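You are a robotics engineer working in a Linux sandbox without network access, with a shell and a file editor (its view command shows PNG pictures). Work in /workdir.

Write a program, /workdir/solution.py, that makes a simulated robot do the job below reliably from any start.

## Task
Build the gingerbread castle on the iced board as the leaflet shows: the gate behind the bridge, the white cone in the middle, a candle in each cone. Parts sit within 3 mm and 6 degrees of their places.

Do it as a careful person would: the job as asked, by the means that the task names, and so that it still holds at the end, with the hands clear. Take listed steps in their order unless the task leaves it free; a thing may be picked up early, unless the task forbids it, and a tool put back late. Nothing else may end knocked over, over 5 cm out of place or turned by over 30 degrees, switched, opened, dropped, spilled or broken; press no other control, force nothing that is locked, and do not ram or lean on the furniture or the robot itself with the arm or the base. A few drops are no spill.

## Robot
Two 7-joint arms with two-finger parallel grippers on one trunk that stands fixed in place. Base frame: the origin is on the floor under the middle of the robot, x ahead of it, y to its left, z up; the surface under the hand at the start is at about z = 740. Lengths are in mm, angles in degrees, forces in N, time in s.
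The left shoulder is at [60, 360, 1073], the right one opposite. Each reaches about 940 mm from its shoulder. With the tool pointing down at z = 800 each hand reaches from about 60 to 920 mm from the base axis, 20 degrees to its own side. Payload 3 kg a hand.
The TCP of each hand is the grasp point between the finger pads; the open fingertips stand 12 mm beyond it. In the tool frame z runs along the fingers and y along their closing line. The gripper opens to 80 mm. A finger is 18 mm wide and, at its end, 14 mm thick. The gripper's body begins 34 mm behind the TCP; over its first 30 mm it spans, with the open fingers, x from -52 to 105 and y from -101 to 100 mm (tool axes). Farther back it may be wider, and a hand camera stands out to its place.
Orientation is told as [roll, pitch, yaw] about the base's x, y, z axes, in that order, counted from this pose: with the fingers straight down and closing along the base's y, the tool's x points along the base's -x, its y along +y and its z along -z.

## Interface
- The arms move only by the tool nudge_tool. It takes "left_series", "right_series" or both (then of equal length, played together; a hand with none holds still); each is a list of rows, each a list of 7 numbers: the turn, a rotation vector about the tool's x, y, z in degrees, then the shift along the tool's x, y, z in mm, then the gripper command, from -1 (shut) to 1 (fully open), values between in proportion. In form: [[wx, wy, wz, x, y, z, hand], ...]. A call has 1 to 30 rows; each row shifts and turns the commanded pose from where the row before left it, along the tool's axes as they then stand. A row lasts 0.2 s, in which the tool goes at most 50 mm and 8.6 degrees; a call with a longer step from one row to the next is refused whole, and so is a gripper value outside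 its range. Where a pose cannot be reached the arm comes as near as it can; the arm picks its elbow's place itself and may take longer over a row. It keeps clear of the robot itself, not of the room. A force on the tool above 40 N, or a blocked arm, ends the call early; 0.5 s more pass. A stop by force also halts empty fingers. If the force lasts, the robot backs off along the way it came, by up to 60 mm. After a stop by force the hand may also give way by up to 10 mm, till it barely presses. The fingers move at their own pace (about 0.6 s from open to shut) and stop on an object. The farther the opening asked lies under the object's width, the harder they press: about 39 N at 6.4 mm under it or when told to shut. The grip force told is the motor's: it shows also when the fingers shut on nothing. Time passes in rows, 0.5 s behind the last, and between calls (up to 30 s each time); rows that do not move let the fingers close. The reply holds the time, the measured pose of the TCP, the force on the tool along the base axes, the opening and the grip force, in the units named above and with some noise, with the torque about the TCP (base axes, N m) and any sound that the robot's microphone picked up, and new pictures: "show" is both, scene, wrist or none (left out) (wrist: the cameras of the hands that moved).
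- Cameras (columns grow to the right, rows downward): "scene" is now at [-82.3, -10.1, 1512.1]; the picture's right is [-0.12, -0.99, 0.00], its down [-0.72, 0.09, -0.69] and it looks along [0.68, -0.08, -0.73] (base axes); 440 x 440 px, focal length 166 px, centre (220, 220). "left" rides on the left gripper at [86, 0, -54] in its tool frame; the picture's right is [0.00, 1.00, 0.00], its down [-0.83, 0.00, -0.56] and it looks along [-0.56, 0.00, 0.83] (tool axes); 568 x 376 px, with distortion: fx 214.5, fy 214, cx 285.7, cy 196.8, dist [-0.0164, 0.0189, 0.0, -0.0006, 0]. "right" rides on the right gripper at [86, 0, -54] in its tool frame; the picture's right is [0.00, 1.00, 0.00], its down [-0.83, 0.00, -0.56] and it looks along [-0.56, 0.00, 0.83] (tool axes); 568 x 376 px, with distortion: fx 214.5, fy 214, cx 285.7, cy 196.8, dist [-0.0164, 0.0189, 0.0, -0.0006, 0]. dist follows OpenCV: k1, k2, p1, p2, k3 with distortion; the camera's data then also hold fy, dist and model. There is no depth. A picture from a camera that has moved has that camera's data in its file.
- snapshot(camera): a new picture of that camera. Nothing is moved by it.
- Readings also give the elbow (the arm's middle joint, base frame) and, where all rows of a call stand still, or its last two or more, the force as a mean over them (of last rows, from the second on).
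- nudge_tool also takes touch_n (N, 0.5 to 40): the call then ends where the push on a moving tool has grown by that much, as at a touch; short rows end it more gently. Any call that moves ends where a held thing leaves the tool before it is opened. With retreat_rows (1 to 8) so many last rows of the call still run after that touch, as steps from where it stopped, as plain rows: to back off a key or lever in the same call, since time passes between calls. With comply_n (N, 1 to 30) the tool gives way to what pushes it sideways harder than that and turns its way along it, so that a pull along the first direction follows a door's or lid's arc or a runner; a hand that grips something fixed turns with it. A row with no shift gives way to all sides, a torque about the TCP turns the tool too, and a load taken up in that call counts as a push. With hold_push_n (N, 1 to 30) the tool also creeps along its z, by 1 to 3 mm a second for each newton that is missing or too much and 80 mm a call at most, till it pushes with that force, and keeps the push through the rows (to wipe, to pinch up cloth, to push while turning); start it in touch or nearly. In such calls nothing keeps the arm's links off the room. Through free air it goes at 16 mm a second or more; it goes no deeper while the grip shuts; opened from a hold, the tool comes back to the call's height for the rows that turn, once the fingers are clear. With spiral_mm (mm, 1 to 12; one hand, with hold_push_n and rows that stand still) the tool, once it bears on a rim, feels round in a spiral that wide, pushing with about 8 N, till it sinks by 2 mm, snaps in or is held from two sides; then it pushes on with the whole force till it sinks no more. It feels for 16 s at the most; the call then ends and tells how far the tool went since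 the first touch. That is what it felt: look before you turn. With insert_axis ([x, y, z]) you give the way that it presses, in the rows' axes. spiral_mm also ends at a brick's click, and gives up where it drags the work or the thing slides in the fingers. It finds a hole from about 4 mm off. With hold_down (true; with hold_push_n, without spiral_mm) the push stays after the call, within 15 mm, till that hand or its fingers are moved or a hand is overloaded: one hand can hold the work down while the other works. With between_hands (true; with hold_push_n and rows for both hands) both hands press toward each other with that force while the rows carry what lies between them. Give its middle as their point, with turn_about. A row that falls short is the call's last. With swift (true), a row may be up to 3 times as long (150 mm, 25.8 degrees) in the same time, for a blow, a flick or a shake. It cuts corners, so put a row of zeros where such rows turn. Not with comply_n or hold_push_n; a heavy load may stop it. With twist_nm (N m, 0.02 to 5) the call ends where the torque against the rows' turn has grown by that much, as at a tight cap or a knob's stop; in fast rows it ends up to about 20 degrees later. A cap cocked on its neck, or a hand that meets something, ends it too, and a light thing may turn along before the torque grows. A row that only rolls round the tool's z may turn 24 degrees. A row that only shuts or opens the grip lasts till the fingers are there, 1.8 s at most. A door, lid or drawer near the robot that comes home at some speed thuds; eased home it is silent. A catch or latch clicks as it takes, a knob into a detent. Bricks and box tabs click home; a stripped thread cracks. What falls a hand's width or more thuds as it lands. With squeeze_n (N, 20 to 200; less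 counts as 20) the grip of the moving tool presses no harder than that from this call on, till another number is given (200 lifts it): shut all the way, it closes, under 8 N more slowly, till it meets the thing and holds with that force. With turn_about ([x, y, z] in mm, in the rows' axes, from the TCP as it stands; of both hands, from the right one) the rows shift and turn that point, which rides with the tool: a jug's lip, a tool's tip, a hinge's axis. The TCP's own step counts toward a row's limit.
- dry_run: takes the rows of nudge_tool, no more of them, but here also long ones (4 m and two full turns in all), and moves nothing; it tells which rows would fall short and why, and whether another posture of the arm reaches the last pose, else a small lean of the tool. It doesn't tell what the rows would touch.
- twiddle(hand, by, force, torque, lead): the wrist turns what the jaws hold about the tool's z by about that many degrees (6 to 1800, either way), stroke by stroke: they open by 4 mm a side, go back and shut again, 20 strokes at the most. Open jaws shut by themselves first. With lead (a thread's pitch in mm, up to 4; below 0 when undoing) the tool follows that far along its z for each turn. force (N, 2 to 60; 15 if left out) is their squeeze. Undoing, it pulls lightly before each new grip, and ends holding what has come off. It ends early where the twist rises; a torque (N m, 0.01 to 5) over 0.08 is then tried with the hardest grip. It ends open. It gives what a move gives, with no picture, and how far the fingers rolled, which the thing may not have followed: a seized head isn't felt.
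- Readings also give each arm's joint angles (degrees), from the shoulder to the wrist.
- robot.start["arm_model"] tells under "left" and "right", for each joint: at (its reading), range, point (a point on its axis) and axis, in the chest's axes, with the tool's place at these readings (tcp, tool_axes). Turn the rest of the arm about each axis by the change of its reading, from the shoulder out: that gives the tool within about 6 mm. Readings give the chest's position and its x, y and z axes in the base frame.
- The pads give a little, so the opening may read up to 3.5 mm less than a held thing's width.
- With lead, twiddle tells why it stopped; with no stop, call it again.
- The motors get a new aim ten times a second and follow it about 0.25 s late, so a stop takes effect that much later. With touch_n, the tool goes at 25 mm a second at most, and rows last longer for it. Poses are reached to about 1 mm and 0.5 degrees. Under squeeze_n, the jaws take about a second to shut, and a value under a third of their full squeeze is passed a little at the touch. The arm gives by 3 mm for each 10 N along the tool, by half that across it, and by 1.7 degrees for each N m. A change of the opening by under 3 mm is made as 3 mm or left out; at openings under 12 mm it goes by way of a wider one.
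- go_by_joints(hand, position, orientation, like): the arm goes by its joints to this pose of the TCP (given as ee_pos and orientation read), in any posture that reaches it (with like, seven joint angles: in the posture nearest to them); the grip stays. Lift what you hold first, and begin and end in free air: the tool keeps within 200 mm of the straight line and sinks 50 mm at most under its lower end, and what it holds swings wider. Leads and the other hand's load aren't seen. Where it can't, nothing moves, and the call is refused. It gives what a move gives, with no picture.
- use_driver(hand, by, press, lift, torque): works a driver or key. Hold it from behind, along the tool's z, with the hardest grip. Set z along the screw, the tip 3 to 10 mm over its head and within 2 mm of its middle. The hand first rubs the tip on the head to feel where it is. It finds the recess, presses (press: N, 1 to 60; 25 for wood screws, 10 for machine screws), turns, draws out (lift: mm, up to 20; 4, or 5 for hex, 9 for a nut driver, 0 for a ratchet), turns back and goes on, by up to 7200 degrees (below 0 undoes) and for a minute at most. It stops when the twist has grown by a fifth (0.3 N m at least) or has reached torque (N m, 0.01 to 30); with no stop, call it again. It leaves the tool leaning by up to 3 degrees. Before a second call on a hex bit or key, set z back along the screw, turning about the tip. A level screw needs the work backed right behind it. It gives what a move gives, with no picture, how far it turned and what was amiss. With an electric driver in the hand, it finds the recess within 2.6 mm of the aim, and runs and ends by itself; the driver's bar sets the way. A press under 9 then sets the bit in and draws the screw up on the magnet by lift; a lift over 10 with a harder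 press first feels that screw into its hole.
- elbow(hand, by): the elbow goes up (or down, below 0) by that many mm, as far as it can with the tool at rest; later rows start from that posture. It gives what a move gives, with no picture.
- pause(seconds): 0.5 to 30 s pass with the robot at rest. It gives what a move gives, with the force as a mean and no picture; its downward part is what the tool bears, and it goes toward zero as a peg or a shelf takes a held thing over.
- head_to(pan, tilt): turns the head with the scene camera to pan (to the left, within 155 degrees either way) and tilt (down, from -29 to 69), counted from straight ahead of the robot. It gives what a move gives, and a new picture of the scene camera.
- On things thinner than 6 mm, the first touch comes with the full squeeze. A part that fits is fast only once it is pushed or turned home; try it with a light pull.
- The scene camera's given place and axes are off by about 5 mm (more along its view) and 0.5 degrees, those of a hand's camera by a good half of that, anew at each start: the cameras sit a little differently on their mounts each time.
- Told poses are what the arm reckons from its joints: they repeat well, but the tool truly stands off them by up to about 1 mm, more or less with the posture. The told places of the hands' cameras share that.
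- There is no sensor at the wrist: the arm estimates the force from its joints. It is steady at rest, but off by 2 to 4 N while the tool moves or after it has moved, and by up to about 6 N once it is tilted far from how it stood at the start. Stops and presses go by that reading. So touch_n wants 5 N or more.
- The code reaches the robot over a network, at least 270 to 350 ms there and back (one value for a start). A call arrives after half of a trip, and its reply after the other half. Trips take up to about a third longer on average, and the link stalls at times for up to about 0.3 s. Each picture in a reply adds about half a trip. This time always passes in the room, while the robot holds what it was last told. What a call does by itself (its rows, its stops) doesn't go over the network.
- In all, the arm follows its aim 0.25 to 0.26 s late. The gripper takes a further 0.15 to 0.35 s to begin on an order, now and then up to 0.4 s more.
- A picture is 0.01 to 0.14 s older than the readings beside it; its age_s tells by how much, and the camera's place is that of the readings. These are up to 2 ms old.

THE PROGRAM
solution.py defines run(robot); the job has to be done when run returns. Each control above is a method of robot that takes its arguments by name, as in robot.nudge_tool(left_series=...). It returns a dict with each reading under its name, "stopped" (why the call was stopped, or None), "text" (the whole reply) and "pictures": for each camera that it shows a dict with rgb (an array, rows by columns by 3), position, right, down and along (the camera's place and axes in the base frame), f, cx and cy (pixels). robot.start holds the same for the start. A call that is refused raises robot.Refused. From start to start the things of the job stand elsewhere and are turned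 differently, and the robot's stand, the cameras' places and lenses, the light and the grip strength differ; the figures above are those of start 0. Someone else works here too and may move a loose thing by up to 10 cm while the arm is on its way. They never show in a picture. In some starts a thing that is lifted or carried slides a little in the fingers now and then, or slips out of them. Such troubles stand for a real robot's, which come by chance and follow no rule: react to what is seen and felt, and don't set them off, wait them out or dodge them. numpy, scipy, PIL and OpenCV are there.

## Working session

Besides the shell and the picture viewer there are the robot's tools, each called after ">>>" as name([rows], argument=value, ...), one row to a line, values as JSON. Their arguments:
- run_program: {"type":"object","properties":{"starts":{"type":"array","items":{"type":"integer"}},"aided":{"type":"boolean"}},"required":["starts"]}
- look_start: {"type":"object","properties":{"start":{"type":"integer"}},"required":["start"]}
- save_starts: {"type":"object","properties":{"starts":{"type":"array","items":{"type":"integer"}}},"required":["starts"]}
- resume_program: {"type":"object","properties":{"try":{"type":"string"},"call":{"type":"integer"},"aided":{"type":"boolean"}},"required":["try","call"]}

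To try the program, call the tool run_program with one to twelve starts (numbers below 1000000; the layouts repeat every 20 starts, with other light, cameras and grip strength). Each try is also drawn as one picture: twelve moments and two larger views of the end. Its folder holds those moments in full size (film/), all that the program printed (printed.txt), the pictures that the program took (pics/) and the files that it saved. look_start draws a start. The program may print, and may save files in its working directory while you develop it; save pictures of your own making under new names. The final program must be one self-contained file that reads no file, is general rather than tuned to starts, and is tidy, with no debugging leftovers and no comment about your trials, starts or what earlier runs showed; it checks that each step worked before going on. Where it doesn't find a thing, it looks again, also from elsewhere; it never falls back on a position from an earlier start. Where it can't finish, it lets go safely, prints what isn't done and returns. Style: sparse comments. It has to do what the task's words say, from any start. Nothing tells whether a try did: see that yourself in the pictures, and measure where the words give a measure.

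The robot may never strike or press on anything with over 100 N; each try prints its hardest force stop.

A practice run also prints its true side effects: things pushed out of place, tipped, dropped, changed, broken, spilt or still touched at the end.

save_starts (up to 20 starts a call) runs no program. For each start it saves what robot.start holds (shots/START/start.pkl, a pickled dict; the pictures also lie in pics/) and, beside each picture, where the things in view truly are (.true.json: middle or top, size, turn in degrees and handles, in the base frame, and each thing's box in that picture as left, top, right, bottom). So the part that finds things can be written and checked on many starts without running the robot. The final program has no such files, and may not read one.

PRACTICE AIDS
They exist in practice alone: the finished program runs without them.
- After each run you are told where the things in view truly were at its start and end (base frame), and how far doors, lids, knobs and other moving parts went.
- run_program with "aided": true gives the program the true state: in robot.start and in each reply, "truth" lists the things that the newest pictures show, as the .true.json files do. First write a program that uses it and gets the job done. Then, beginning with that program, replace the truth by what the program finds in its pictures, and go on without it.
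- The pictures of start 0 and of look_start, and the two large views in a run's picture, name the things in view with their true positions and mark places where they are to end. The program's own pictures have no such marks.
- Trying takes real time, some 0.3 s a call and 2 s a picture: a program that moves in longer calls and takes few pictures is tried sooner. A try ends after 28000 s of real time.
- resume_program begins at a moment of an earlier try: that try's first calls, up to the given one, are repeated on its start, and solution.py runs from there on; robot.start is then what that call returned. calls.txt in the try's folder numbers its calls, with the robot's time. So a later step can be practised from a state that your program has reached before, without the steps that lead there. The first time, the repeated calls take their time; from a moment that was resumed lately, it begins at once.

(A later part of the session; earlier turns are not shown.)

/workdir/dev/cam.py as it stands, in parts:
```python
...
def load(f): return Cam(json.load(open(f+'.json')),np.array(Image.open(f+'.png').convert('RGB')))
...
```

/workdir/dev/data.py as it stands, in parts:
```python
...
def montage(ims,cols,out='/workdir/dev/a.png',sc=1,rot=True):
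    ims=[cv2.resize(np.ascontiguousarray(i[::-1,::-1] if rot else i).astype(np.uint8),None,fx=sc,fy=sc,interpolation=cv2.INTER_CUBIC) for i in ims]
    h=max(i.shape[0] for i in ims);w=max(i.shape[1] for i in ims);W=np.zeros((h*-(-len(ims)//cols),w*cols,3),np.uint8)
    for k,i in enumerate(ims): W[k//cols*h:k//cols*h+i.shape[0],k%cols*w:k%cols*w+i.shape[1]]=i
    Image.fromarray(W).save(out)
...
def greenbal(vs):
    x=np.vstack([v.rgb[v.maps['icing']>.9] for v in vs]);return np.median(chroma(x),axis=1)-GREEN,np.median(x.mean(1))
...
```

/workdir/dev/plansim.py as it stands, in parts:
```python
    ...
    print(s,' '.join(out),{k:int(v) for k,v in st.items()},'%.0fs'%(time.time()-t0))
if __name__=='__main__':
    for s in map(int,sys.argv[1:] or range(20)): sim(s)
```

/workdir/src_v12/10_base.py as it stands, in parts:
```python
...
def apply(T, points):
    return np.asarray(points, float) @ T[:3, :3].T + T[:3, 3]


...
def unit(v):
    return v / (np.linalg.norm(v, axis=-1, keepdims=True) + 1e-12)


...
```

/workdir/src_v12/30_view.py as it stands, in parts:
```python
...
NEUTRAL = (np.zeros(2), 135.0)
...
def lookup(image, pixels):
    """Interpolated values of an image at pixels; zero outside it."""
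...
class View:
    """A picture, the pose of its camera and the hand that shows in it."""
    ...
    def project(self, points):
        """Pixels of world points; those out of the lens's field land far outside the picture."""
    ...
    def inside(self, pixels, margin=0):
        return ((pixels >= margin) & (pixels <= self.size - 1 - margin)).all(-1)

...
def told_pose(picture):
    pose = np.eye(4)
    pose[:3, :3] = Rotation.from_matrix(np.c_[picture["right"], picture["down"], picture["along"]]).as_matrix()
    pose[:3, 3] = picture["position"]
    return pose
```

```bash
cd /workdir && cat src/40_fit.py && cat src/60_plan.py && ls runs | tr '\n' ' ' && du -sh runs && ls runs/036_start205 && ls runs/036_start205/pics | wc -l && cat runs/036_start205/printed.txt && cat runs/036_start205/pics/564_*.json
```

```text
# ---------------------------------------------------------------- fitting shapes to pictures

def outline(view, shape, pose, others):
    """The points of the shape's outline that show in the view, their outward normals and colours."""
    eye = apply(inverse(pose), view.eye)
    at, tangent, first, second = shape.edges.transpose(1, 0, 2)
    facing = [(unit(eye - at) * n).sum(1) for n in (first, second)]
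    index = np.flatnonzero(np.where(shape.painted, facing[0] > 0.25, facing[0] * facing[1] < 0) & (shape.colours != ""))
    out = unit(np.cross(tangent[index], at[index] - eye))
    away = np.where(shape.painted[index, None], second[index], first[index] + second[index])
    out *= np.sign((out * away).sum(1))[:, None]
    points, colour = apply(pose, at[index]), shape.colours[index]
    pixel = np.linalg.norm(points - view.eye, axis=1, keepdims=True) / view.focal[0]
    beside = points + 1.5 * pixel * (out @ pose[:3, :3].T)
    keep = view.sees(points, others, 4) & view.sees(beside, others, 4)
    keep &= ~shape.hides(pose, view.eye, points, -0.3)
    for other, place in [(shape, pose), *others]:
        back = inverse(place)
        for solid in other.solids:
            same = keep & (colour == solid.colour)
            if same.any():
                far = apply(back, 4 * beside[same] - 3 * view.eye)
                keep[same] = ~solid.hides(apply(back, view.eye), far, 0)
    points, index = points[keep], index[keep]
    pixels = view.project(points)
    step = view.project(points + tangent[index] @ pose[:3, :3].T * 0.1) - pixels
    normals = unit(step[:, ::-1] * (1, -1))
    normals *= np.sign((normals * (view.project(beside[keep]) - pixels)).sum(1))[:, None]
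    return points, normals, colour[keep], np.clip(np.linalg.norm(step, axis=1) * 15, 0.05, 1)


def find_edges(view, pixels, normals, colour, reach):
    """Signed distances in pixels to where each point's colour ends, and how clear that edge is."""
    n = int(reach * 2)
    steps = np.arange(-n - 4, n + 5) / 2
    track = pixels[:, None] + normals[:, None] * steps[:, None]
    light, own = lookup(view.light, track), np.zeros(track.shape[:2])
    for c in set(colour):
        own[colour == c] = lookup(view.maps[c], track[colour == c])
    slope = sum(np.linalg.norm(d, axis=2) for d in (light[:, 4:] - light[:, :-4], light[:, 3:-1] - light[:, 1:-3]))
    before, here, after = slope[:, 1:-3], slope[:, 2:-2], slope[:, 3:-1]
    ends = np.clip(np.maximum(own[:, :-8], own[:, 1:-7]) - np.minimum(own[:, 8:], own[:, 7:-1]), 0, 1)
    contrast = here / np.sqrt(light[:, 4:-4].mean(2) + 0.005)
    clear = ends * ramp(contrast, 0.08, 0.55) * (here >= before) * (here > after)
    clear *= view.inside(track[:, :-8], 1) & view.inside(track[:, 8:], 1)
    rows, best = np.arange(len(pixels)), (clear * (1 - 0.6 * (steps[4:-4] / (reach + 1)) ** 2)).argmax(1)
    a, b, c = before[rows, best], here[rows, best], after[rows, best]
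    return steps[4:-4][best] + np.clip((c - a) / (4 * (2 * b - a - c) + 1e-6), -0.3, 0.3), clear[rows, best]


def motion_rates(points, gradient, about):
    """How an edge moves in the picture with each part of a twist in the frame about."""
    local = gradient @ about[:3, :3]
    return np.c_[local, np.radians(np.cross(apply(inverse(about), points), local))]


def measure(view, shape, pose, others, reach):
    """For the outline's points: pixels per mm of shift, gap to the edge, its weight, the outline's share."""
    points, normals, colour, share = outline(view, shape, pose, others)
    pixels = view.project(points)
    gap, clear = find_edges(view, pixels, normals, colour, reach)
    gradient = np.stack([((view.project(points + e) - pixels) * normals).sum(1) * 10 for e in np.eye(3) / 10], 1)
    return points, gradient, gap, clear * share, share


class Fit:
    """The motion that lays the outlines of bodies, pairs of shape and pose, on the edges in the views.

    sigma tells how far they may be off, along and round the axes of about (or of the first body).
    With lens_sigma, a twist common to the views' cameras is found too, also from the finger pads.
    """

    def __init__(self, views, bodies, sigma, others, reaches, about=None, lens_sigma=None):
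        about = bodies[0][1] if about is None else about
        prior = np.diag(1 / np.square([*sigma, *(lens_sigma or [1e-3] * 6)]))
        cameras, x, moved = [v.pose for v in views], np.zeros(12), bodies
        for reach in reaches:
            rows = []
            for view in views:
                for k, body in enumerate(moved):
                    around = [*view.hand, *others, *moved[:k], *moved[k + 1:]]
                    points, gradient, *rest = measure(view, *body, around, reach)
                    rows.append((np.c_[motion_rates(points, gradient, about @ twist(x[:6])),
                                       -motion_rates(points, gradient, view.pose)], *rest))
                if lens_sigma and reach < reaches[0]:
                    points, gradient, *rest = measure(view, pad_shape(view.opening), view.tool, [], 1.5 * reach)
                    rows.append((np.c_[np.zeros((len(points), 6)), -motion_rates(points, gradient, view.pose)], *rest))
            rates, gaps, weights, shares = map(np.concatenate, zip(*rows))
            step = np.zeros(12)
            for scale in np.geomspace(reach, max(0.4, reach / 6), 6):
                w = weights / (1 + ((gaps - rates @ step) / scale) ** 2) ** 2
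                step = np.linalg.solve(rates.T @ (rates * w[:, None]) + prior, rates.T @ (w * gaps) - prior @ x)
            x += step
            moved = [(shape, about @ twist(x[:6]) @ inverse(about) @ pose) for shape, pose in bodies]
            if lens_sigma:
                for view, camera in zip(views, cameras):
                    view.pose = camera @ twist(x[6:])
        near = np.exp(-(gaps - rates @ step) ** 2 / 1.5) * np.minimum(shares, 2.5 * weights)
        self.pose, self.lens = moved[0][1], twist(x[6:])
        self.extent, self.support = shares.sum(), near.sum()
        self.share = self.support / (self.extent + 3)
        self.plain = self.share > 0.36 and self.support > 25


# ---------------------------------------------------------------- planning

PITCHES = (0, 10, -10, 20, -20, 30, -30, 42, -42, 52, -52)
SIDE_PITCHES = (-75, -90, -108, 108)


@dataclasses.dataclass
class Handling:
    """How a kind of part is gripped and set in."""
    count: int
    width: float
    heights: tuple
    symmetry: int
    entry: float
    before: float
    after: float
    yaws: tuple = (0,)
    offsets: tuple = (0,)
    lean: float = 52
    slack: float = 0
    socket: float = 0
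    pushes: tuple = (6, 8)
    play: tuple = (2, 2, 2, 5, 5, 3)
    perch: int = 16
    leeway: float = 2.5
    good: float = 0.8
    sideways: tuple = ((), (), 0)

    def tools(self, heights, pitches, offsets):
        return [tool_pose((0, 0, height), yaw) @ frame((offset, 0, 0), pitch=pitch)
                for height, pitch, yaw, offset in itertools.product(heights, pitches, self.yaws, offsets)]

    def grasps(self):
        return self.tools(self.heights, [pitch for pitch in PITCHES if abs(pitch) <= self.lean], self.offsets)

    def side_grasps(self):
        """The grasps on a lying part; they leave its top free."""
        heights, pitches, out = self.sideways
        return [tool for pitch in pitches for tool in self.tools(heights, [pitch], [-np.sign(pitch) * out])]

    def turns(self):
        return [frame(yaw=360 * k / self.symmetry) for k in range(self.symmetry)]


PANEL = dict(width=6, heights=(46,), symmetry=2, entry=87, before=28, after=15, lean=30, slack=34, socket=18,
             play=(2, 0.7, 1.5, 0.7, 1.5, 0.7))
CONE = dict(width=32, heights=(18, 21.2), symmetry=24, entry=8, before=45, after=44, sideways=((12,), (76, -62), 6))
PARTS = {
    "keep": Handling(1, 48, (83,), 4, 6, 70, 62, sideways=((16, 36), SIDE_PITCHES, 14)),
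    "tower": Handling(4, 36, (63,), 1, 6, 58, 50, yaws=(0, 90, 180, 270), sideways=((13, 25), SIDE_PITCHES, 9)),
    "wall": Handling(3, **PANEL),
    "gate": Handling(1, **PANEL),
    "bridge": Handling(1, 30, (18, 21.2), 2, 6, 48, 37, yaws=(90,), offsets=(0, 6, -6, 10, -10), slack=4,
                       pushes=(5, 5)),
    "pink cone": Handling(4, **CONE),
    "white cone": Handling(1, **CONE),
    "candle": Handling(5, 6, (33,), 24, 14, 24, 20, socket=13, play=(1.5, 1.5, 0.5, 5, 5, 3), perch=0, leeway=6.5,
                       good=0.5, sideways=((3,), (-90, 108), 13.5)),
}


class Place:
    """Where a part belongs in the castle's frame, and the places that carry it."""

    def __init__(self, step, kind, at, yaw=0, on=()):
        self.step, self.kind, self.pose, self.on = step, kind, frame(at, yaw), on
        self.thing, self.close_ups, self.redone = None, [], 0


def leaflet():
    floor = -UP * POCKET_DEPTH
    keep = Place(1, "keep", floor)
    towers = [Place(2, "tower", at + floor, 90 * k) for k, at in enumerate(CORNERS)]
    panels = [Place(3, "wall" if k else "gate", (CORNERS[k] + CORNERS[k - 3]) / 2, 90 * k, (towers[k], towers[k - 3]))
              for k in range(4)]
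    cones = [Place(5, "pink cone", t.pose[:3, 3] + UP * 85, on=(t,)) for t in towers]
    cones.append(Place(5, "white cone", floor + UP * 105, on=(keep,)))
    candles = [Place(6, "candle", c.pose[:3, 3] + UP * 36, on=(c,)) for c in cones]
    return [keep, *towers, *panels, Place(4, "bridge", BRIDGE_AT + floor), *cones, *candles]


def gap_between(shape, pose, others, limit=12.0):
    """The least distance, up to limit, from a shape to others; below zero where they overlap."""
    points, gap = apply(pose, shape.probes), limit
    for other, place in others:
        near = np.linalg.norm(points - apply(place, other.middle), axis=1) < other.radius + 25
        if near.any():
            gap = min(gap, other.distance(place, points[near]).min(),
                      shape.distance(pose, apply(place, other.probes)).min())
        if gap < -30:
            break
    return gap


def has_room(thing, others):
    return gap_between(*thing.body, [t.body for t in others]) > -min(2, PARTS[thing.kind].width / 6)


def hand_gap(tool, opening, others):
    """As gap_between, also to the trays; away from the fingers their rims count."""
    hand = hand_shape(round(opening))
    corners = apply(tool, hand.corners)
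    floor = TRAY + 14 * (hand.corners[:, 2] < -30)
    return min((corners[:, 2] - floor).min() + 1.5, gap_between(hand, tool, others))


@dataclasses.dataclass
class Stance:
    """A part's pose, the tool's pose on it, and how far over that the hand has to let go."""
    cost: float
    pose: np.ndarray = None
    tool: np.ndarray = None
    short: float = 0.0


def room_for(tool, opening, others, slack):
    """The least rise, up to slack, that keeps the hand clear, and the gap then."""
    rise, gap = 0.0, hand_gap(tool, opening, others)
    while gap < 2.5 and rise + 2.5 - gap <= slack:
        rise = min(slack, rise + max(2.6 - gap, 1))
        gap = hand_gap(shifted(tool, UP * rise), opening, others)
    return rise, gap


def stance(arm, part, pose, grasp, opening, others, slack=0, below=np.inf):
    """The best of a part's equal poses for one grasp."""
    best = Stance(below)
    poses = [pose @ turn for turn in part.turns]
    efforts = [arm.effort(p @ grasp) for p in poses]
    for k in np.argsort(efforts):
        if efforts[k] >= best.cost:
            break
        rise, gap = room_for(poses[k] @ grasp, opening, others, slack)
        cost = efforts[k] + 0.1 * rise + 0.7 * max(0, 8 - gap)
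        if gap >= 2.5 and cost < best.cost:
            best = Stance(cost, poses[k], poses[k] @ grasp, rise)
    return best if best.pose is not None else Stance(np.inf)


@dataclasses.dataclass
class Transfer:
    cost: float
    arm: Arm = None
    thing: Thing = None
    grasp: int = 0
    pick: Stance = None
    put: Stance = None
    place: Place = None
    seat: np.ndarray = None
    then: "Transfer" = None
    setbacks: int = 0


def plan_transfer(arms, thing, targets, others, burden, below=np.inf):
    """The best way for one arm to take a thing to one of the target poses."""
    part, best = PARTS[thing.kind], Transfer(below)
    for (k, grasp), arm in itertools.product(enumerate(part.side_grasps if thing.lying else part.grasps), arms):
        extra = burden(arm, thing, k) + abs(grasp[:2, 3]).sum() / 10 + 4 * max(0, grasp[2, 3] - part.heights[0])
        efforts = (min(arm.effort(p @ turn @ grasp) for p in poses for turn in part.turns)
                   for poses in ([thing.pose], targets))
        if extra + (first := next(efforts)) >= best.cost or extra + first + (second := next(efforts)) >= best.cost:
            continue
        pick = stance(arm, part, thing.pose, grasp, part.before, others, 0, best.cost - extra - second)
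        for target in targets if pick.pose is not None else ():
            put = stance(arm, part, target, grasp, part.after, others, part.slack, best.cost - extra - pick.cost)
            if put.pose is not None:
                best = Transfer(extra + pick.cost + put.cost, arm, thing, k, pick, put)
    return best if best.arm else Transfer(np.inf)
002_start1 003_start0 004_start0 005_start0 006_start14 006_start17 006_start19 006_start3 006_start7 006_start8 007_start0 008_start0 009_start0 009_start14 009_start3 010_start20 010_start23 010_start28 010_start34 010_start36 010_start37 010_start39 011_start16 012_start16 013_start41 013_start42 013_start43 013_start45 013_start46 013_start49 013_start50 013_start51 013_start52 013_start55 013_start56 013_start58 014_start60 014_start61 014_start62 014_start64 014_start66 014_start67 014_start69 014_start70 014_start72 014_start73 015_start80 015_start82 015_start83 015_start84 015_start85 015_start87 015_start88 015_start93 015_start94 015_start96 015_start97 015_start99 016_start100 016_start101 016_start102 016_start104 016_start105 016_start106 016_start107 016_start108 016_start113 016_start114 016_start117 016_start119 017_start123 017_start128 017_start129 017_start130 017_start131 017_start132 017_start133 017_start134 017_start135 017_start136 017_start138 017_start139 018_start130 018_start140 018_start141 018_start142 018_start143 018_start144 018_start145 018_start146 018_start147 018_start148 018_start154 018_start157 019_start0 020_start142 021_start142 022_start143 023_start160 023_start161 023_start162 023_start163 023_start164 023_start165 023_start166 023_start167 023_start168 023_start169 023_start170 023_start171 024_start17 025_start14 025_start17 026_start14 026_start17 027_start14 028_start14 029_start14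 030_start14 031_start172 031_start173 031_start174 031_start175 031_start176 031_start177 031_start178 031_start179 031_start180 031_start181 031_start182 031_start183 032_start182 033_start182 034_start184 034_start185 034_start186 034_start187 034_start188 034_start189 034_start190 034_start191 034_start192 034_start193 034_start194 034_start195 035_start16 035_start5 036_start196 036_start197 036_start198 036_start199 036_start200 036_start201 036_start202 036_start203 036_start204 036_start205 036_start206 036_start207 15G	runs
calls.txt
film
film.png
pics
printed.txt
solution.py
292
Setback: the pink cone is not where it was.
Setback: the candle has slipped out of the hand.
Setback: the candle lies the other way round.
The castle is built.
{"position": [502.7, -383.3, 835.2], "right": [0.832, 0.5547, 0.0026], "down": [0.4562, -0.687, 0.5655], "along": [0.3155, -0.4694, -0.8247], "f": 214.5, "cx": 285.7, "cy": 196.8, "fy": 214.0, "dist": [-0.0164, 0.0189, 0.0, -0.0006, 0], "model": "radial", "age_s": 0.115}
```

```bash
cd /workdir && cat dev/hook.py dev/resume.py dev/r4.py dev/r1.py dev/r2.py dev/drop.py; cat src/50_arm.py
```

```text
# ================================================================ development logging
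import resource, pickle, time, os, traceback
np.set_printoptions(precision=1, suppress=True, linewidth=200)
_LOG = open('log.txt', 'w'); _N = [0, 0]; _B = []; _LAST = {}
def say(*a): print(*a, file=_LOG, flush=True)
def _truth(kind, at):
    names = {'keep': 'big ginger', 'tower': 'grooved', 'panel': 'panel', 'bridge': 'bridge', 'pink cone': 'pink', 'white cone': 'white', 'candle': 'candle', 'board': 'board'}
    ts = [t for t in _LAST.get('truth') or [] if names[kind] in t['name']]
    if not ts: return ''
    t = min(ts, key=lambda t: np.linalg.norm(np.array(t['centre']) - at))
    return 'T(d%s yaw%g tilt%g)' % (np.array(t['centre']) - at, t['yaw'], t['tilt'])
_send = Arm.send
class _Spy:
    def __init__(s, r): s._r = r; s.n = 0
    def __getattr__(s, k):
        f = getattr(s._r, k)
        if k in ('start', 'Refused'): return f
        def g(**a):
            s.n += 1; r = f(**a); _LAST['raw'] = r; return r
        return g
def send(self, rows, **o):
    try: r = _send(self, rows, **o); _N[0] += 1
    except Trouble:
        r = _LAST['raw']; say('    SLIP call', self.robot.n, self.tool[:3, 3], np.array(self.angles(self.tool)[:3]), 't=%.0f' % r['clock'], r['stopped'], [l for l in r['text'].split('\n') if 'sound' in l.lower()]); raise
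    if r.get('truth') and o.get('show'): _LAST['truth'] = r['truth']
    _LAST['r'] = r
    extra = [l for l in r['text'].split('\n') if any(w in l.lower() for w in ('sound', 'hear', 'short', 'reach', 'thud'))]
    if r['stopped'] or extra: say('    stop', self.name, str(r['stopped']).split('; the commanded')[0].replace('the force on the tool changed by as much as was asked','touch'), extra, r[self.name + '_ft_force'], 't=%.0f' % r['clock'], self.tool[:3, 3], 'open', self.opening)
    return r
Arm.send = send
_look = Arm.look
def look(self):
    v = _look(self); _N[1] += 1; b = _B[0]; r = _LAST['r']
    os.makedirs('v', exist_ok=True)
    pickle.dump(dict(pic=r['pictures'][self.name], arm=self.name, tool=self.tool, mount=self.mount, bal=self.balance, opening=self.opening, board=b.board, truth=r.get('truth'), trays=b.trays, sockets=b.sockets,
                     things=[(t.kind, t.pose, b.places.index(t.place) if t.place else None, t is self.load) for t in b.things], clock=r['clock']), open('v/%03d.pkl' % _N[1], 'wb'))
    say('  look', _N[1], self.name, self.tool[:3, 3], np.array(self.angles(self.tool)[:3]), 'open %.1f t=%.0f' % (self.opening, r['clock']), 'elb', np.array(r[self.name + '_elbow']).round())
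    return v
Arm.look = look
_fit = Fit.__init__; _QUIET = [0]
def fit(self, views, bodies, *a, **k):
    _fit(self, views, bodies, *a, **k); shape = bodies[0][0]
    if not _QUIET[0]:
        kind = 'board' if shape is BOARD else [n for n, s in SHAPES.items() if s is shape][0].replace('wall', 'panel').replace('gate', 'panel')
        at = apply(self.pose, shape.middle + ((0, 0, -6) if kind == 'board' else 0))
        say('      fit', kind, untwist(inverse(bodies[0][1]) @ self.pose), 'q%.2f n%d' % (self.share, self.extent), _truth(kind, at), *(['lens', untwist(self.lens)] if k.get('lens_sigma') else []))
Fit.__init__ = fit
_search = Builder.search
def search(self, *a, **k):
    _QUIET[0] += 1; t = time.process_time()
    try: r = _search(self, *a, **k)
    finally: _QUIET[0] -= 1
    say('  search %.1fs' % (time.process_time() - t), [(t.kind, *map(int, t.pose[:3, 3]), int(heading(t.pose[:, 0])), int(tilt(t.pose))) for t in r[0]], 'unsure', [t.kind for t in r[1]])
    return r
Builder.search = search
_review = Builder.review
def review(self, *a, **k):
    _QUIET[0] += 1
    try: r = _review(self, *a, **k)
    finally: _QUIET[0] -= 1
    if r: say('  GONE', [(t.kind, t.pose[:3, 3]) for t in r])
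    return r
Builder.review = review
_plan = Builder.plan
def save(b):
    os.makedirs('s', exist_ok=True)
    pickle.dump(dict(board=b.board, room=vars(b.room), sites=b.sites, trays=b.trays, traces=b.traces, arms=[(a.mount, a.balance, a.asked) for a in b.arms],
        things=[(t.kind, t.pose, b.places.index(t.place) if t.place else None) for t in b.things], sockets=b.sockets), open('s/%07.1f.pkl' % _LAST['r']['clock'], 'wb'))
_move = Arm.move
def move(self, *path, **k):
    _move(self, *path, **k)
    if k.get('pace') == 5: say('    near err', (self.tool - path[-1])[:3, 3], untwist(inverse(path[-1]) @ self.tool)[3:])
Arm.move = move
def plan(self, place):
    t = time.process_time(); save(self); p = _plan(self, place); d = p.place
    say('PLAN', self.places.index(place), place.kind, p.arm.name, 'direct' if d else 'RAISE %s g%d %s' % (p.then.place is not None, p.then.grasp, np.array(p.then.arm.angles(p.then.pick.tool))) if p.then else 'RELAY', 'cost %.1f' % p.cost, 'grasp', p.grasp, np.array(p.arm.angles(p.pick.tool)[1:3]), np.array(p.arm.angles(p.put.tool)[1:3]), 'short %.1f' % p.put.short, '%.1fs' % (time.process_time() - t))
    return p
Builder.plan = plan
_feel = Arm.feel
def feel(self, *path, **k):
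    r = _feel(self, *path, **k); say('    feel', r, 'err', (self.tool - path[-1])[:3, 3], untwist(inverse(path[-1]) @ self.tool)[3:], 'F', _LAST['r'][self.name + '_ft_force']); return r
Arm.feel = feel
_fl = Builder.follow_load
def fl(self, arm, view):
    h = arm.hold; _QUIET[0] += 1
    try: _fl(self, arm, view)
    finally: _QUIET[0] -= 1
    if h is not arm.hold: say('    SLID', arm.load.kind, untwist(inverse(h) @ arm.hold))
    Fit([view], [arm.load.body], HELD, self.obstacles(arm.load), (3, 2))
Builder.follow_load = fl
_vf = Builder.verify
def vf(self, thing, views, marks):
    P, pl = thing.pose, thing.place; _QUIET[0] += 1
    try: r = _vf(self, thing, views, marks)
    finally: _QUIET[0] -= 1
    if not thing.place: say('  ASKEW', self.places.index(pl), thing.kind, untwist(inverse(P) @ thing.pose), _truth(thing.kind.replace('wall', 'panel').replace('gate', 'panel'), apply(P, thing.shape.middle)))
    return r
Builder.verify = vf
_sp = Builder.search_places
def sp(self, views):
    n = len(self.things); _QUIET[0] += 1
    try: _sp(self, views)
    finally: _QUIET[0] -= 1
    for t in self.things[n:]: say('  ADOPT', t.kind, t.pose[:3, 3], t.place is not None)
Builder.search_places = sp
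_tr = Trouble.__init__
def tr(self, *a): say('TROUBLE', *a, 'call', _B[0].robot.n); _tr(self, *a)
Trouble.__init__ = tr
_init = Builder.__init__
def init(self, robot): _init(self, _Spy(robot)); _B.append(self)
Builder.__init__ = init
_run = run
def run(robot):
    try: _run(robot)
    except Exception: say(traceback.format_exc()); print(traceback.format_exc()[-600:])
    print('calls', _N, 'clock', _LAST['r']['clock'], 'cpu %.0f' % time.process_time(), 'MB', resource.getrusage(resource.RUSAGE_SELF).ru_maxrss // 1024)


# ================================================================ resuming / drop experiments
import glob
def restored(robot, run_, clock):
    if 'left' not in (robot.start.get('pictures') or {}) or 'right' not in robot.start['pictures']:
        robot.start['pictures'] = pickle.load(open('/workdir/shots/0/start.pkl', 'rb'))['pictures']
    b = Builder(robot); _LAST['r'] = robot.start
    f = [f for f in sorted(glob.glob(f'/workdir/runs/{run_}/s/*.pkl')) if float(f.split('/')[-1][:-4]) <= clock + .1][-1]
    d = pickle.load(open(f, 'rb')); b.board, b.sites, b.trays, b.traces, b.sockets = d['board'], d['sites'], d['trays'], d['traces'], d['sockets']
    b.room = Room.__new__(Room); vars(b.room).update(d['room'])
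    for a, (m, bal, asked) in zip(b.arms, d['arms']): a.mount, a.balance, a.asked, a.room = m, bal, asked, b.room
    for k, P, pl in d['things']:
        t = Thing(k, P); b.things.append(t)
        if pl is not None: t.place = b.places[pl]; t.place.thing = t
    return b
DROPS = []
_pick = Builder.pick
def pick(self, plan):
    _pick(self, plan); arm = plan.arm
    if DROPS and DROPS[0][0] == plan.thing.kind and not plan.then:
        _, up, turn, side = DROPS.pop(0)
        T = shifted(arm.tool, UP * (up - 20)); arm.move(T, pace=20)
        T = shifted(T, side); T[:3, :3] = T[:3, :3] @ frame(pitch=turn)[:3, :3]; arm.move(T, pace=20)
        load, arm.load = arm.load, None; arm.set_opening(PARTS[load.kind].before); say('DROP', load.kind, arm.tool[:3, 3])
        arm.move(shifted(arm.tool, UP * 50)); arm.load = load; arm.set_opening(0)
Builder.pick = pick
class Enough(Exception): pass
def finishing(b, n):
    put = Builder.put
    def counted(self, *a):
        put(self, *a)
        if n and not DROPS and sum(p.thing is not None for p in b.places) >= n: raise Enough
    Builder.put = counted
    try: b.build(); b.finish()
    except Enough: b.inspect(); print('enough')
    except Exception: say(traceback.format_exc()); print(traceback.format_exc()[-600:])
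    print('calls', _N, 'clock', _LAST['r']['clock'])
def topple(b, t, at, yaw, turn):
    arm = b.arms[1]; part = PARTS[t.kind]
    plan = plan_transfer([arm], t, [t.pose], b.obstacles(t), b.burden); b.job = plan; b.pick(plan)
    T = tool_pose((*at, 830), yaw); b.travel(arm, T)
    T = tool_pose((*at, 800), yaw, turn); arm.move(T, pace=20)
    arm.load = None; arm.set_opening(50); say('DROP', arm.tool[:3, 3])
    arm.move(shifted(arm.tool, UP * 60)); b.lose(t); b.job = None
def run(robot):
    b = restored(robot, '031_start182', 796)
    b.lose(min(b.loose, key=lambda t: np.linalg.norm(t.pose[:2, 3] - (499, 367)))); b.arms[1].asked = 0
    b.find_lacking()
    try:
      for at, yaw, turn in CASES:
        t = [t for t in b.loose if t.kind == 'pink cone'][0]
        topple(b, t, at, yaw, turn)
        for k in range(4):
            try:
                b.free_hands(0)
                if b.lacking(): b.find_lacking()
                t = [t for t in b.loose if t.kind == 'pink cone'][0]
                say('STATE', t.middle, tilt(t.pose), [x for x in _LAST['truth'] if 'pink' in x['name'] and x['centre'][2] < 800])
                if not t.lying: break
                b.job = b.plan(b.next_place()); b.job.seat = inverse(b.board) @ b.job.put.pose
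                b.pick(b.job); b.deliver()
            except Trouble as e: print('setback', e)
        print(at, yaw, turn, 'lying' if t.lying else 'upright', k)
    except Exception: say(traceback.format_exc()); print(traceback.format_exc()[-600:])
CASES = [((660, 330), 0, 50), ((680, 250), -70, 50), ((650, 330), 60, 50)]
def run(robot):
    b = restored(robot, '018_start142', 263)
    b.lose([t for t in b.loose if t.kind == 'tower'][0]); b.arms[1].asked = 0
    finishing(b, 5)
def run(robot):
    t = robot.start['clock']
    run_, clock = min((('018_start143', 807.4), ('018_start144', 808.5), ('018_start145', 835.7)), key=lambda x: abs(x[1] - t))
    b = restored(robot, run_, clock)
    DROPS.extend([("candle", 60, 0, (0, 0, 0)), ("candle", 100, 3, (4, 3, 0)), ("candle", 40, 0, (-5, 0, 0))])
    finishing(b, 0)


# ================================================================ drop experiment
_RNG = [None]; _DROP = [None]
_send2 = Arm.send
def send2(self, rows, **o):
    if self.load and _DROP[0] is not None and any(abs(x) > 1e-6 for r in rows for x in r[:6]):
        k = _DROP[0]; _DROP[0] -= len(rows)
        if k < len(rows):
            _DROP[0] = None; g = min(1, (self.opening + 7) / 40 - 1); load, self.load = self.load, None
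            _send2(self, [r if i < k else [*r[:6], g] for i, r in enumerate(rows[:k + 3])] + [[0] * 6 + [g]] * 2)
            say('DROP', load.kind, self.tool[:3, 3], 'call', self.robot.n); self.load = load
            return _send2(self, [[0] * 6 + [-1]])
    return _send2(self, rows, **o)
Arm.send = send2
def run(robot):
    b = Builder(robot); seed = int(abs(robot.start['right_ee_pos'][0] * 10 + robot.start['pictures']['scene']['rgb'].sum())); rng = np.random.default_rng(seed)
    b.get_to_know()
    first, last = PLANS[int(round(b.centre[0] / 2)) * 2] if int(round(b.centre[0] / 2)) * 2 in PLANS else list(PLANS.values())[seed % len(PLANS)]
    say('EXP', first, last); n = 0
    while (place := b.next_place()) and n <= last:
        try:
            job = b.plan(place); _DROP[0] = int(rng.integers(3, 30)) if n >= first else None
            b.pick(job); b.put(job.arm, job.put.pose, job.place)
            if not job.place: continue
        except Trouble as t:
            at = job.arm.tool[:3, 3].copy(); job.arm.load = None; _DROP[0] = None
            if job.thing in b.things: b.forget(job.thing)
            place.thing = True
            try:
                for side in SURVEY[:3]: b.look_at(b.nearest_arm(at), np.r_[at[:2], ICING], *side)
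            except Trouble: pass
        n += 1
    for at in (*b.trays, b.centre):
        for side in SURVEY[:3]: b.look_at(b.nearest_arm(at), np.r_[at[:2], ICING], *side)
    print('exp', first, last, 'calls', _N)
PLANS = {-1: (0, 8), -2: (5, 9), -3: (9, 14), -4: (10, 19), -5: (1, 8), -6: (15, 19)}


# ---------------------------------------------------------------- arms

class Arm:
    SQUEEZE = 20
    STRAIN = 100

    def __init__(self, robot, name):
        self.robot, self.name, self.side = robot, name, SIDE[name]
        self.shoulder = np.array([60.0, 360.0 * self.side, 1073.0])
        self.room = self.load = self.hold = None
        self.note(robot.start)
        self.asked = self.opening
        self.mount = inverse(self.tool) @ told_pose(robot.start["pictures"][name])
        self.balance = NEUTRAL

    def note(self, reply):
        roll, pitch, yaw = reply[self.name + "_orientation"]
        self.tool = frame(reply[self.name + "_ee_pos"], yaw, pitch, roll) @ TOOL_DOWN
        self.opening = reply[self.name + "_opening"]
        self.joints = np.array(reply[self.name + "_joint angles"])
        if self.load:
            self.load.pose = self.tool @ self.hold

    @property
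    def home(self):
        return tool_pose(self.room.home(self.side))

    @property
    def parked(self):
        return np.linalg.norm((self.tool - self.home)[:3, 3]) < 10

    def bearing(self, point):
        return heading(point - self.shoulder)

    def angles(self, pose):
        """Roll, pitch and yaw of a tool pose, and the yaw's offset from the middle of the wrist's range."""
        roll, pitch, yaw = Rotation.from_matrix((pose @ TOOL_DOWN)[:3, :3]).as_euler("xyz", degrees=True)
        middle = self.bearing(pose[:3, 3]) - 45 * self.side
        return roll, pitch, middle + wrap(yaw - middle), wrap(yaw - middle)

    def stretch(self, pose):
        axis = pose[:3, 2]
        flange = pose[:3, 3] - 207 * axis - self.shoulder
        return np.linalg.norm(flange - 88 * unit(flange - axis * (flange @ axis)))

    def effort(self, pose):
        """How awkward a tool pose is, also when raised; infinite if out of reach or too near the room or other arm."""
        stretch = max(self.stretch(pose), self.stretch(at_height(pose, CRUISE)))
        lean = 180 - tilt(pose)
        if stretch > 722 or self.stretch(pose) < 240 or lean > 58:
            return np.inf
        turn, gap = abs(self.angles(pose)[3]), self.room.gap(pose)
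        wrist = pose[:3, 3] - 207 * pose[:3, 2]
        if turn > 152 or gap < 8 or np.linalg.norm((wrist - self.room.home(-self.side))[:2]) < 125:
            return np.inf
        reach = max(0, stretch - 680) / 5 + self.STRAIN * (stretch > 703)
        return 1.5 * (lean / 10) ** 2 + reach + (turn / 100) ** 4 + max(0, 30 - gap) / 8

    def between(self, start, goal, pace, turn=8.0):
        """Poses on the way from start to goal; at a brisk pace they ease in and out."""
        a, b = (np.r_[p[:3, 3], self.angles(p)[:3]] for p in (start, goal))
        n = int(np.ceil(max(np.linalg.norm((b - a)[:3]) / pace, np.abs(b - a)[3:].sum() / turn, 1e-3)))
        steps = np.r_[0.4, np.ones(n), 0.4] if 10 < pace < 100 else np.ones(n)
        return [frame(x[:3], x[5], x[4], x[3]) @ TOOL_DOWN for x in a + np.outer(np.cumsum(steps) / steps.sum(), b - a)]

    def rows(self, path, *paces):
        poses = [self.tool]
        for goal in path:
            poses += self.between(poses[-1], goal, *paces)
        steps = [untwist(inverse(a) @ b).tolist() for a, b in zip(poses, poses[1:])]
        return [[*step[3:], *step[:3], self.grip] for step in steps]

    @property
    def grip(self):
        return float(np.clip(self.asked / 40 - 1, -1, 1))

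    def send(self, rows, **options):
        try:
            reply = self.robot.nudge_tool(**{self.name + "_series": rows}, squeeze_n=self.SQUEEZE, **options)
        except self.robot.Refused as refusal:
            raise Trouble(f"a move was refused: {refusal}")
        self.note(reply)
        if self.load and self.opening < 2.5:
            raise Trouble(f"the {self.load.kind} has slipped out of the hand")
        return reply

    def straighten(self):
        """Takes back the sideways swing that the elbow gathers as the hand turns; the hand stays."""
        swing = self.joints[2] + 6 * self.side
        if abs(swing) > 12:
            roll, pitch, yaw, _ = self.angles(self.tool)
            like = self.joints + swing * np.array([1.0, 0, -1.1, 0, 0, 0, 0])
            with contextlib.suppress(self.robot.Refused):
                self.note(self.robot.go_by_joints(hand=self.name, position=self.tool[:3, 3].tolist(),
                                                  orientation=[roll, pitch, wrap(yaw)], like=like.tolist()))

    def can_follow(self, path):
        rows = self.rows(path, 400, 100)
        try:
            return "every row is in reach" in self.robot.dry_run(**{self.name + "_series": rows})["text"]
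        except self.robot.Refused:
            return False

    def move(self, *path, pace=45):
        rows = self.rows(path, pace)
        for i in range(0, len(rows), 30):
            stopped = self.send(rows[i:i + 30])["stopped"]
            if stopped:
                raise Trouble(f"the {self.name} arm was stopped: {stopped}")
        miss = untwist(inverse(self.tool) @ path[-1])
        if np.linalg.norm(miss[:3]) > 8 or np.linalg.norm(miss[3:]) > 3:
            raise Trouble(f"the {self.name} arm fell short")

    def feel(self, *path, pace=2, force=6):
        """Moves slowly and tells whether a touch ended the move."""
        rows = self.rows(path, pace, 2)
        return any(self.send(rows[i:i + 30], touch_n=force)["stopped"] for i in range(0, len(rows), 30))

    def reach(self, *path):
        """Moves slowly and tells whether it got there. It tries twice, as the force reading can feign a touch."""
        return any(not self.feel(*way, pace=5, force=8) or np.linalg.norm((self.tool - way[-1])[:3, 3]) < 2.5
                   for way in (path, path[-1:]))

    def set_opening(self, opening):
        self.asked = opening
        self.send([[0, 0, 0, 0, 0, 0, self.grip]])

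    def look(self):
        picture = self.send([[0, 0, 0, 0, 0, 0, self.grip]], show="wrist")["pictures"][self.name]
        return View(picture, self.tool @ self.mount, self.balance, self.tool, self.opening)
```

```bash
cd /workdir && cat > dev/lyc.py <<'EOF'
import sys; sys.path.insert(0,'/workdir/dev')
import pickle,glob,numpy as np
out=[]
for r in sorted(glob.glob('/workdir/runs/014_*')+glob.glob('/workdir/runs/022_*')):
    for f in sorted(glob.glob(r+'/v/*.pkl')):
        d=pickle.load(open(f,'rb'))
        ts=[t for t in d.get('truth') or [] if 'candle' in t['name'] and t.get('tilt',0)>50]
        ly=[(np.round(P[:3,3]),np.round(P[:3,2],2),held) for k,P,pl,held in d['things'] if k=='candle' and abs(P[2,2])<.6]
        if ts or ly: print(r.split('/')[-1],f[-7:-4],d['arm'],np.round(d['tool'][:3,3]),[(t['centre'],t['yaw'],t['tilt']) for t in ts],ly)
EOF
python3 dev/lyc.py | cut -c1-260 | head -120; ls runs/036_start205/pics | awk -F_ '$1>520 && $1<610' | grep png | tr '\n' ' '; sed -n '528,580p' runs/036_start205/calls.txt | cut -c1-150
```

```text
022_start143 008 right [ 375. -358.  955.] [([400.0, -354.0, 750.0], -91.0, 107)] []
022_start143 009 right [ 451. -365.  959.] [([400.0, -354.0, 750.0], -91.0, 107)] []
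022_start143 010 right [ 432. -321.  956.] [([400.0, -354.0, 750.0], -91.0, 107)] []
022_start143 011 right [ 456. -321.  832.] [([400.0, -354.0, 750.0], -91.0, 107)] []
022_start143 012 right [ 455. -321.  778.] [([400.0, -354.0, 750.0], -91.0, 107)] []
022_start143 013 right [ 371. -329.  957.] [([400.0, -354.0, 750.0], -91.0, 107)] []
022_start143 014 right [ 447. -327.  959.] [([400.0, -354.0, 750.0], -91.0, 107)] []
022_start143 015 right [ 426. -286.  955.] [([400.0, -354.0, 750.0], -91.0, 107)] []
022_start143 016 right [ 445. -401.  832.] [([400.0, -354.0, 750.0], -91.0, 107)] []
022_start143 017 right [ 445. -401.  777.] [([400.0, -354.0, 750.0], -91.0, 107)] []
022_start143 021 right [ 452. -321.  832.] [([400.0, -354.0, 750.0], -91.0, 107)] []
022_start143 022 right [ 452. -321.  780.] [([399.0, -354.0, 750.0], -91.0, 107)] []
022_start143 026 right [ 439. -440.  833.] [([399.0, -354.0, 750.0], -91.0, 107)] []
022_start143 027 right [ 439. -440.  777.] [([399.0, -354.0, 750.0], -91.0, 107)] []
022_start143 031 right [ 434. -480.  832.] [([399.0, -354.0, 750.0], -91.0, 107)] []
022_start143 032 right [ 434. -479.  778.] [([399.0, -354.0, 750.0], -91.0, 107)] []
022_start143 036 right [ 432. -478.  833.] [([399.0, -354.0, 750.0], -91.0, 107)] []
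022_start143 037 right [ 358. -455.  956.] [([399.0, -354.0, 750.0], -91.0, 107)] []
022_start143 038 right [ 428. -483.  960.] [([399.0, -354.0, 750.0], -91.0, 107)] []
022_start143 039 right [ 425. -437.  955.] [([399.0, -354.0, 750.0], -91.0, 107)] []
022_start143 040 right [ 418. -355.  794.] [([399.0, -354.0, 750.0], -91.0, 107)] [(array([ 424., -356.,  758.]), array([-0.96,  0.07, -0.26]), False)]
022_start143 041 right [ 417. -355.  770.] [([399.0, -354.0, 750.0], -91.0, 107)] [(array([ 424., -356.,  758.]), array([-0.96,  0.07, -0.26]), False)]
022_start143 042 right [ 454.  -23. 1006.] [([468.0, -4.0, 1013.0], 139.0, 57)] [(array([454., -23., 997.]), array([0.47, 0.67, 0.57]), True)]
022_start143 043 right [ 454.  -23. 1006.] [([468.0, -4.0, 1013.0], 139.0, 57)] [(array([454., -23., 997.]), array([0.47, 0.67, 0.57]), True)]
022_start143 044 left [ 504.   49. 1053.] [([467.0, -3.0, 1013.0], 139.0, 57)] [(array([454., -23., 997.]), array([0.48, 0.69, 0.55]), False)]
521_right.png 525_right.png 527_right.png 534_right.png 536_right.png 538_right.png 541_right.png 543_right.png 549_right.png 552_right.png 559_right.png 564_right.png 571_right.png 573_right.png 580_right.png 583_left.png 590_left.png 593_left.png 599_left.png 603_right.png 605_right.png 608_right.png 528 1098.9 s nudge_tool
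529 1099.9 s nudge_tool
530 1102.1 s nudge_tool
531 1104.0 s nudge_tool
532 1105.0 s nudge_tool
533 1107.3 s nudge_tool
534 1108.3 s nudge_tool
535 1111.2 s nudge_tool
536 1112.6 s nudge_tool
537 1115.1 s nudge_tool
538 1116.1 s nudge_tool
539 1121.4 s nudge_tool
540 1124.8 s nudge_tool
541 1126.3 s go_by_joints
542 1127.3 s nudge_tool
543 1130.8 s nudge_tool
544 1131.9 s nudge_tool
545 1136.7 s nudge_tool
546 1137.7 s nudge_tool
547 1145.1 s nudge_tool
```

```bash
cd /workdir && cat > dev/cw.py <<'EOF'
import sys; sys.path.insert(0,'/workdir/dev')
from data import *
import json
def pv(run,name,bal=NEUTRAL):
    j=json.load(open(f'/workdir/runs/{run}/pics/{name}.json')); j['rgb']=np.array(Image.open(f'/workdir/runs/{run}/pics/{name}.png').convert('RGB'))
    return View(j,told_pose(j),bal)
def strip(v,P,S=8,z=(-12,70),w=9):
    ax=P[:3,2]; side=unit(np.cross(ax,v.eye-apply(P,(0,0,28))))
    zs=np.arange(*z,1/S); ws=np.arange(-w,w,1/S)
    pts=P[:3,3]+zs[None,:,None]*ax+ws[:,None,None]*side
    return lookup(v.rgb,v.project(pts))
if __name__=='__main__':
    run='036_start205'
    names=sorted(f.split('/')[-1][:-4] for f in glob.glob(f'/workdir/runs/{run}/pics/*right.png'))
    bal=greenbal([pv(run,n) for n in names[1:4]]); print(bal)
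    ims=[]
    for n in ['534','536','538','541','543','549','552','559','564','571','573']:
        v=pv(run,n+'_right',bal); px=v.project(np.array([[565,-475,747.]]))[0]; print(n,v.eye,px)
        if v.inside(px[None],0)[0]:
            d=np.linalg.norm(v.eye-(565,-475,747)); h=int(55*214/d)
            im=cv2.getRectSubPix(np.uint8(v.rgb),(2*h,2*h),tuple(map(float,px))); im=cv2.resize(im,(400,400),interpolation=cv2.INTER_CUBIC)
            im=np.ascontiguousarray(im[::-1,::-1]);cv2.putText(im,n,(5,20),0,.7,(255,0,0),2);ims.append(im)
    montage(ims,4,rot=False)
EOF
python3 dev/cw.py
```

```text
(array([-0.03,  0.05]), np.float32(134.66667))
534 [ 318.4 -426.2 1000.1] [293.97 217.32]
536 [ 459.2 -523.9 1040.2] [256.94 219.36]
538 [ 476.  -360.9 1024.3] [323.61 202.8 ]
541 [ 435.  -556.9  886. ] [292.9  248.25]
543 [ 435.6 -558.5  831.6] [294.1  305.06]
549 [ 656.8 -136.9 1054.2] [  23.53 -385.04]
552 [ 656.3 -136.3  986.4] [-608.49 -694.28]
559 [ 656.  -136.7 1016.1] [-608.49 -694.28]
564 [ 502.7 -383.3  835.2] [286.36 261.85]
571 [ 628.1 -567.   837. ] [284.74 263.27]
573 [ 627.  -568.   815.4] [284.24 294.81]
```

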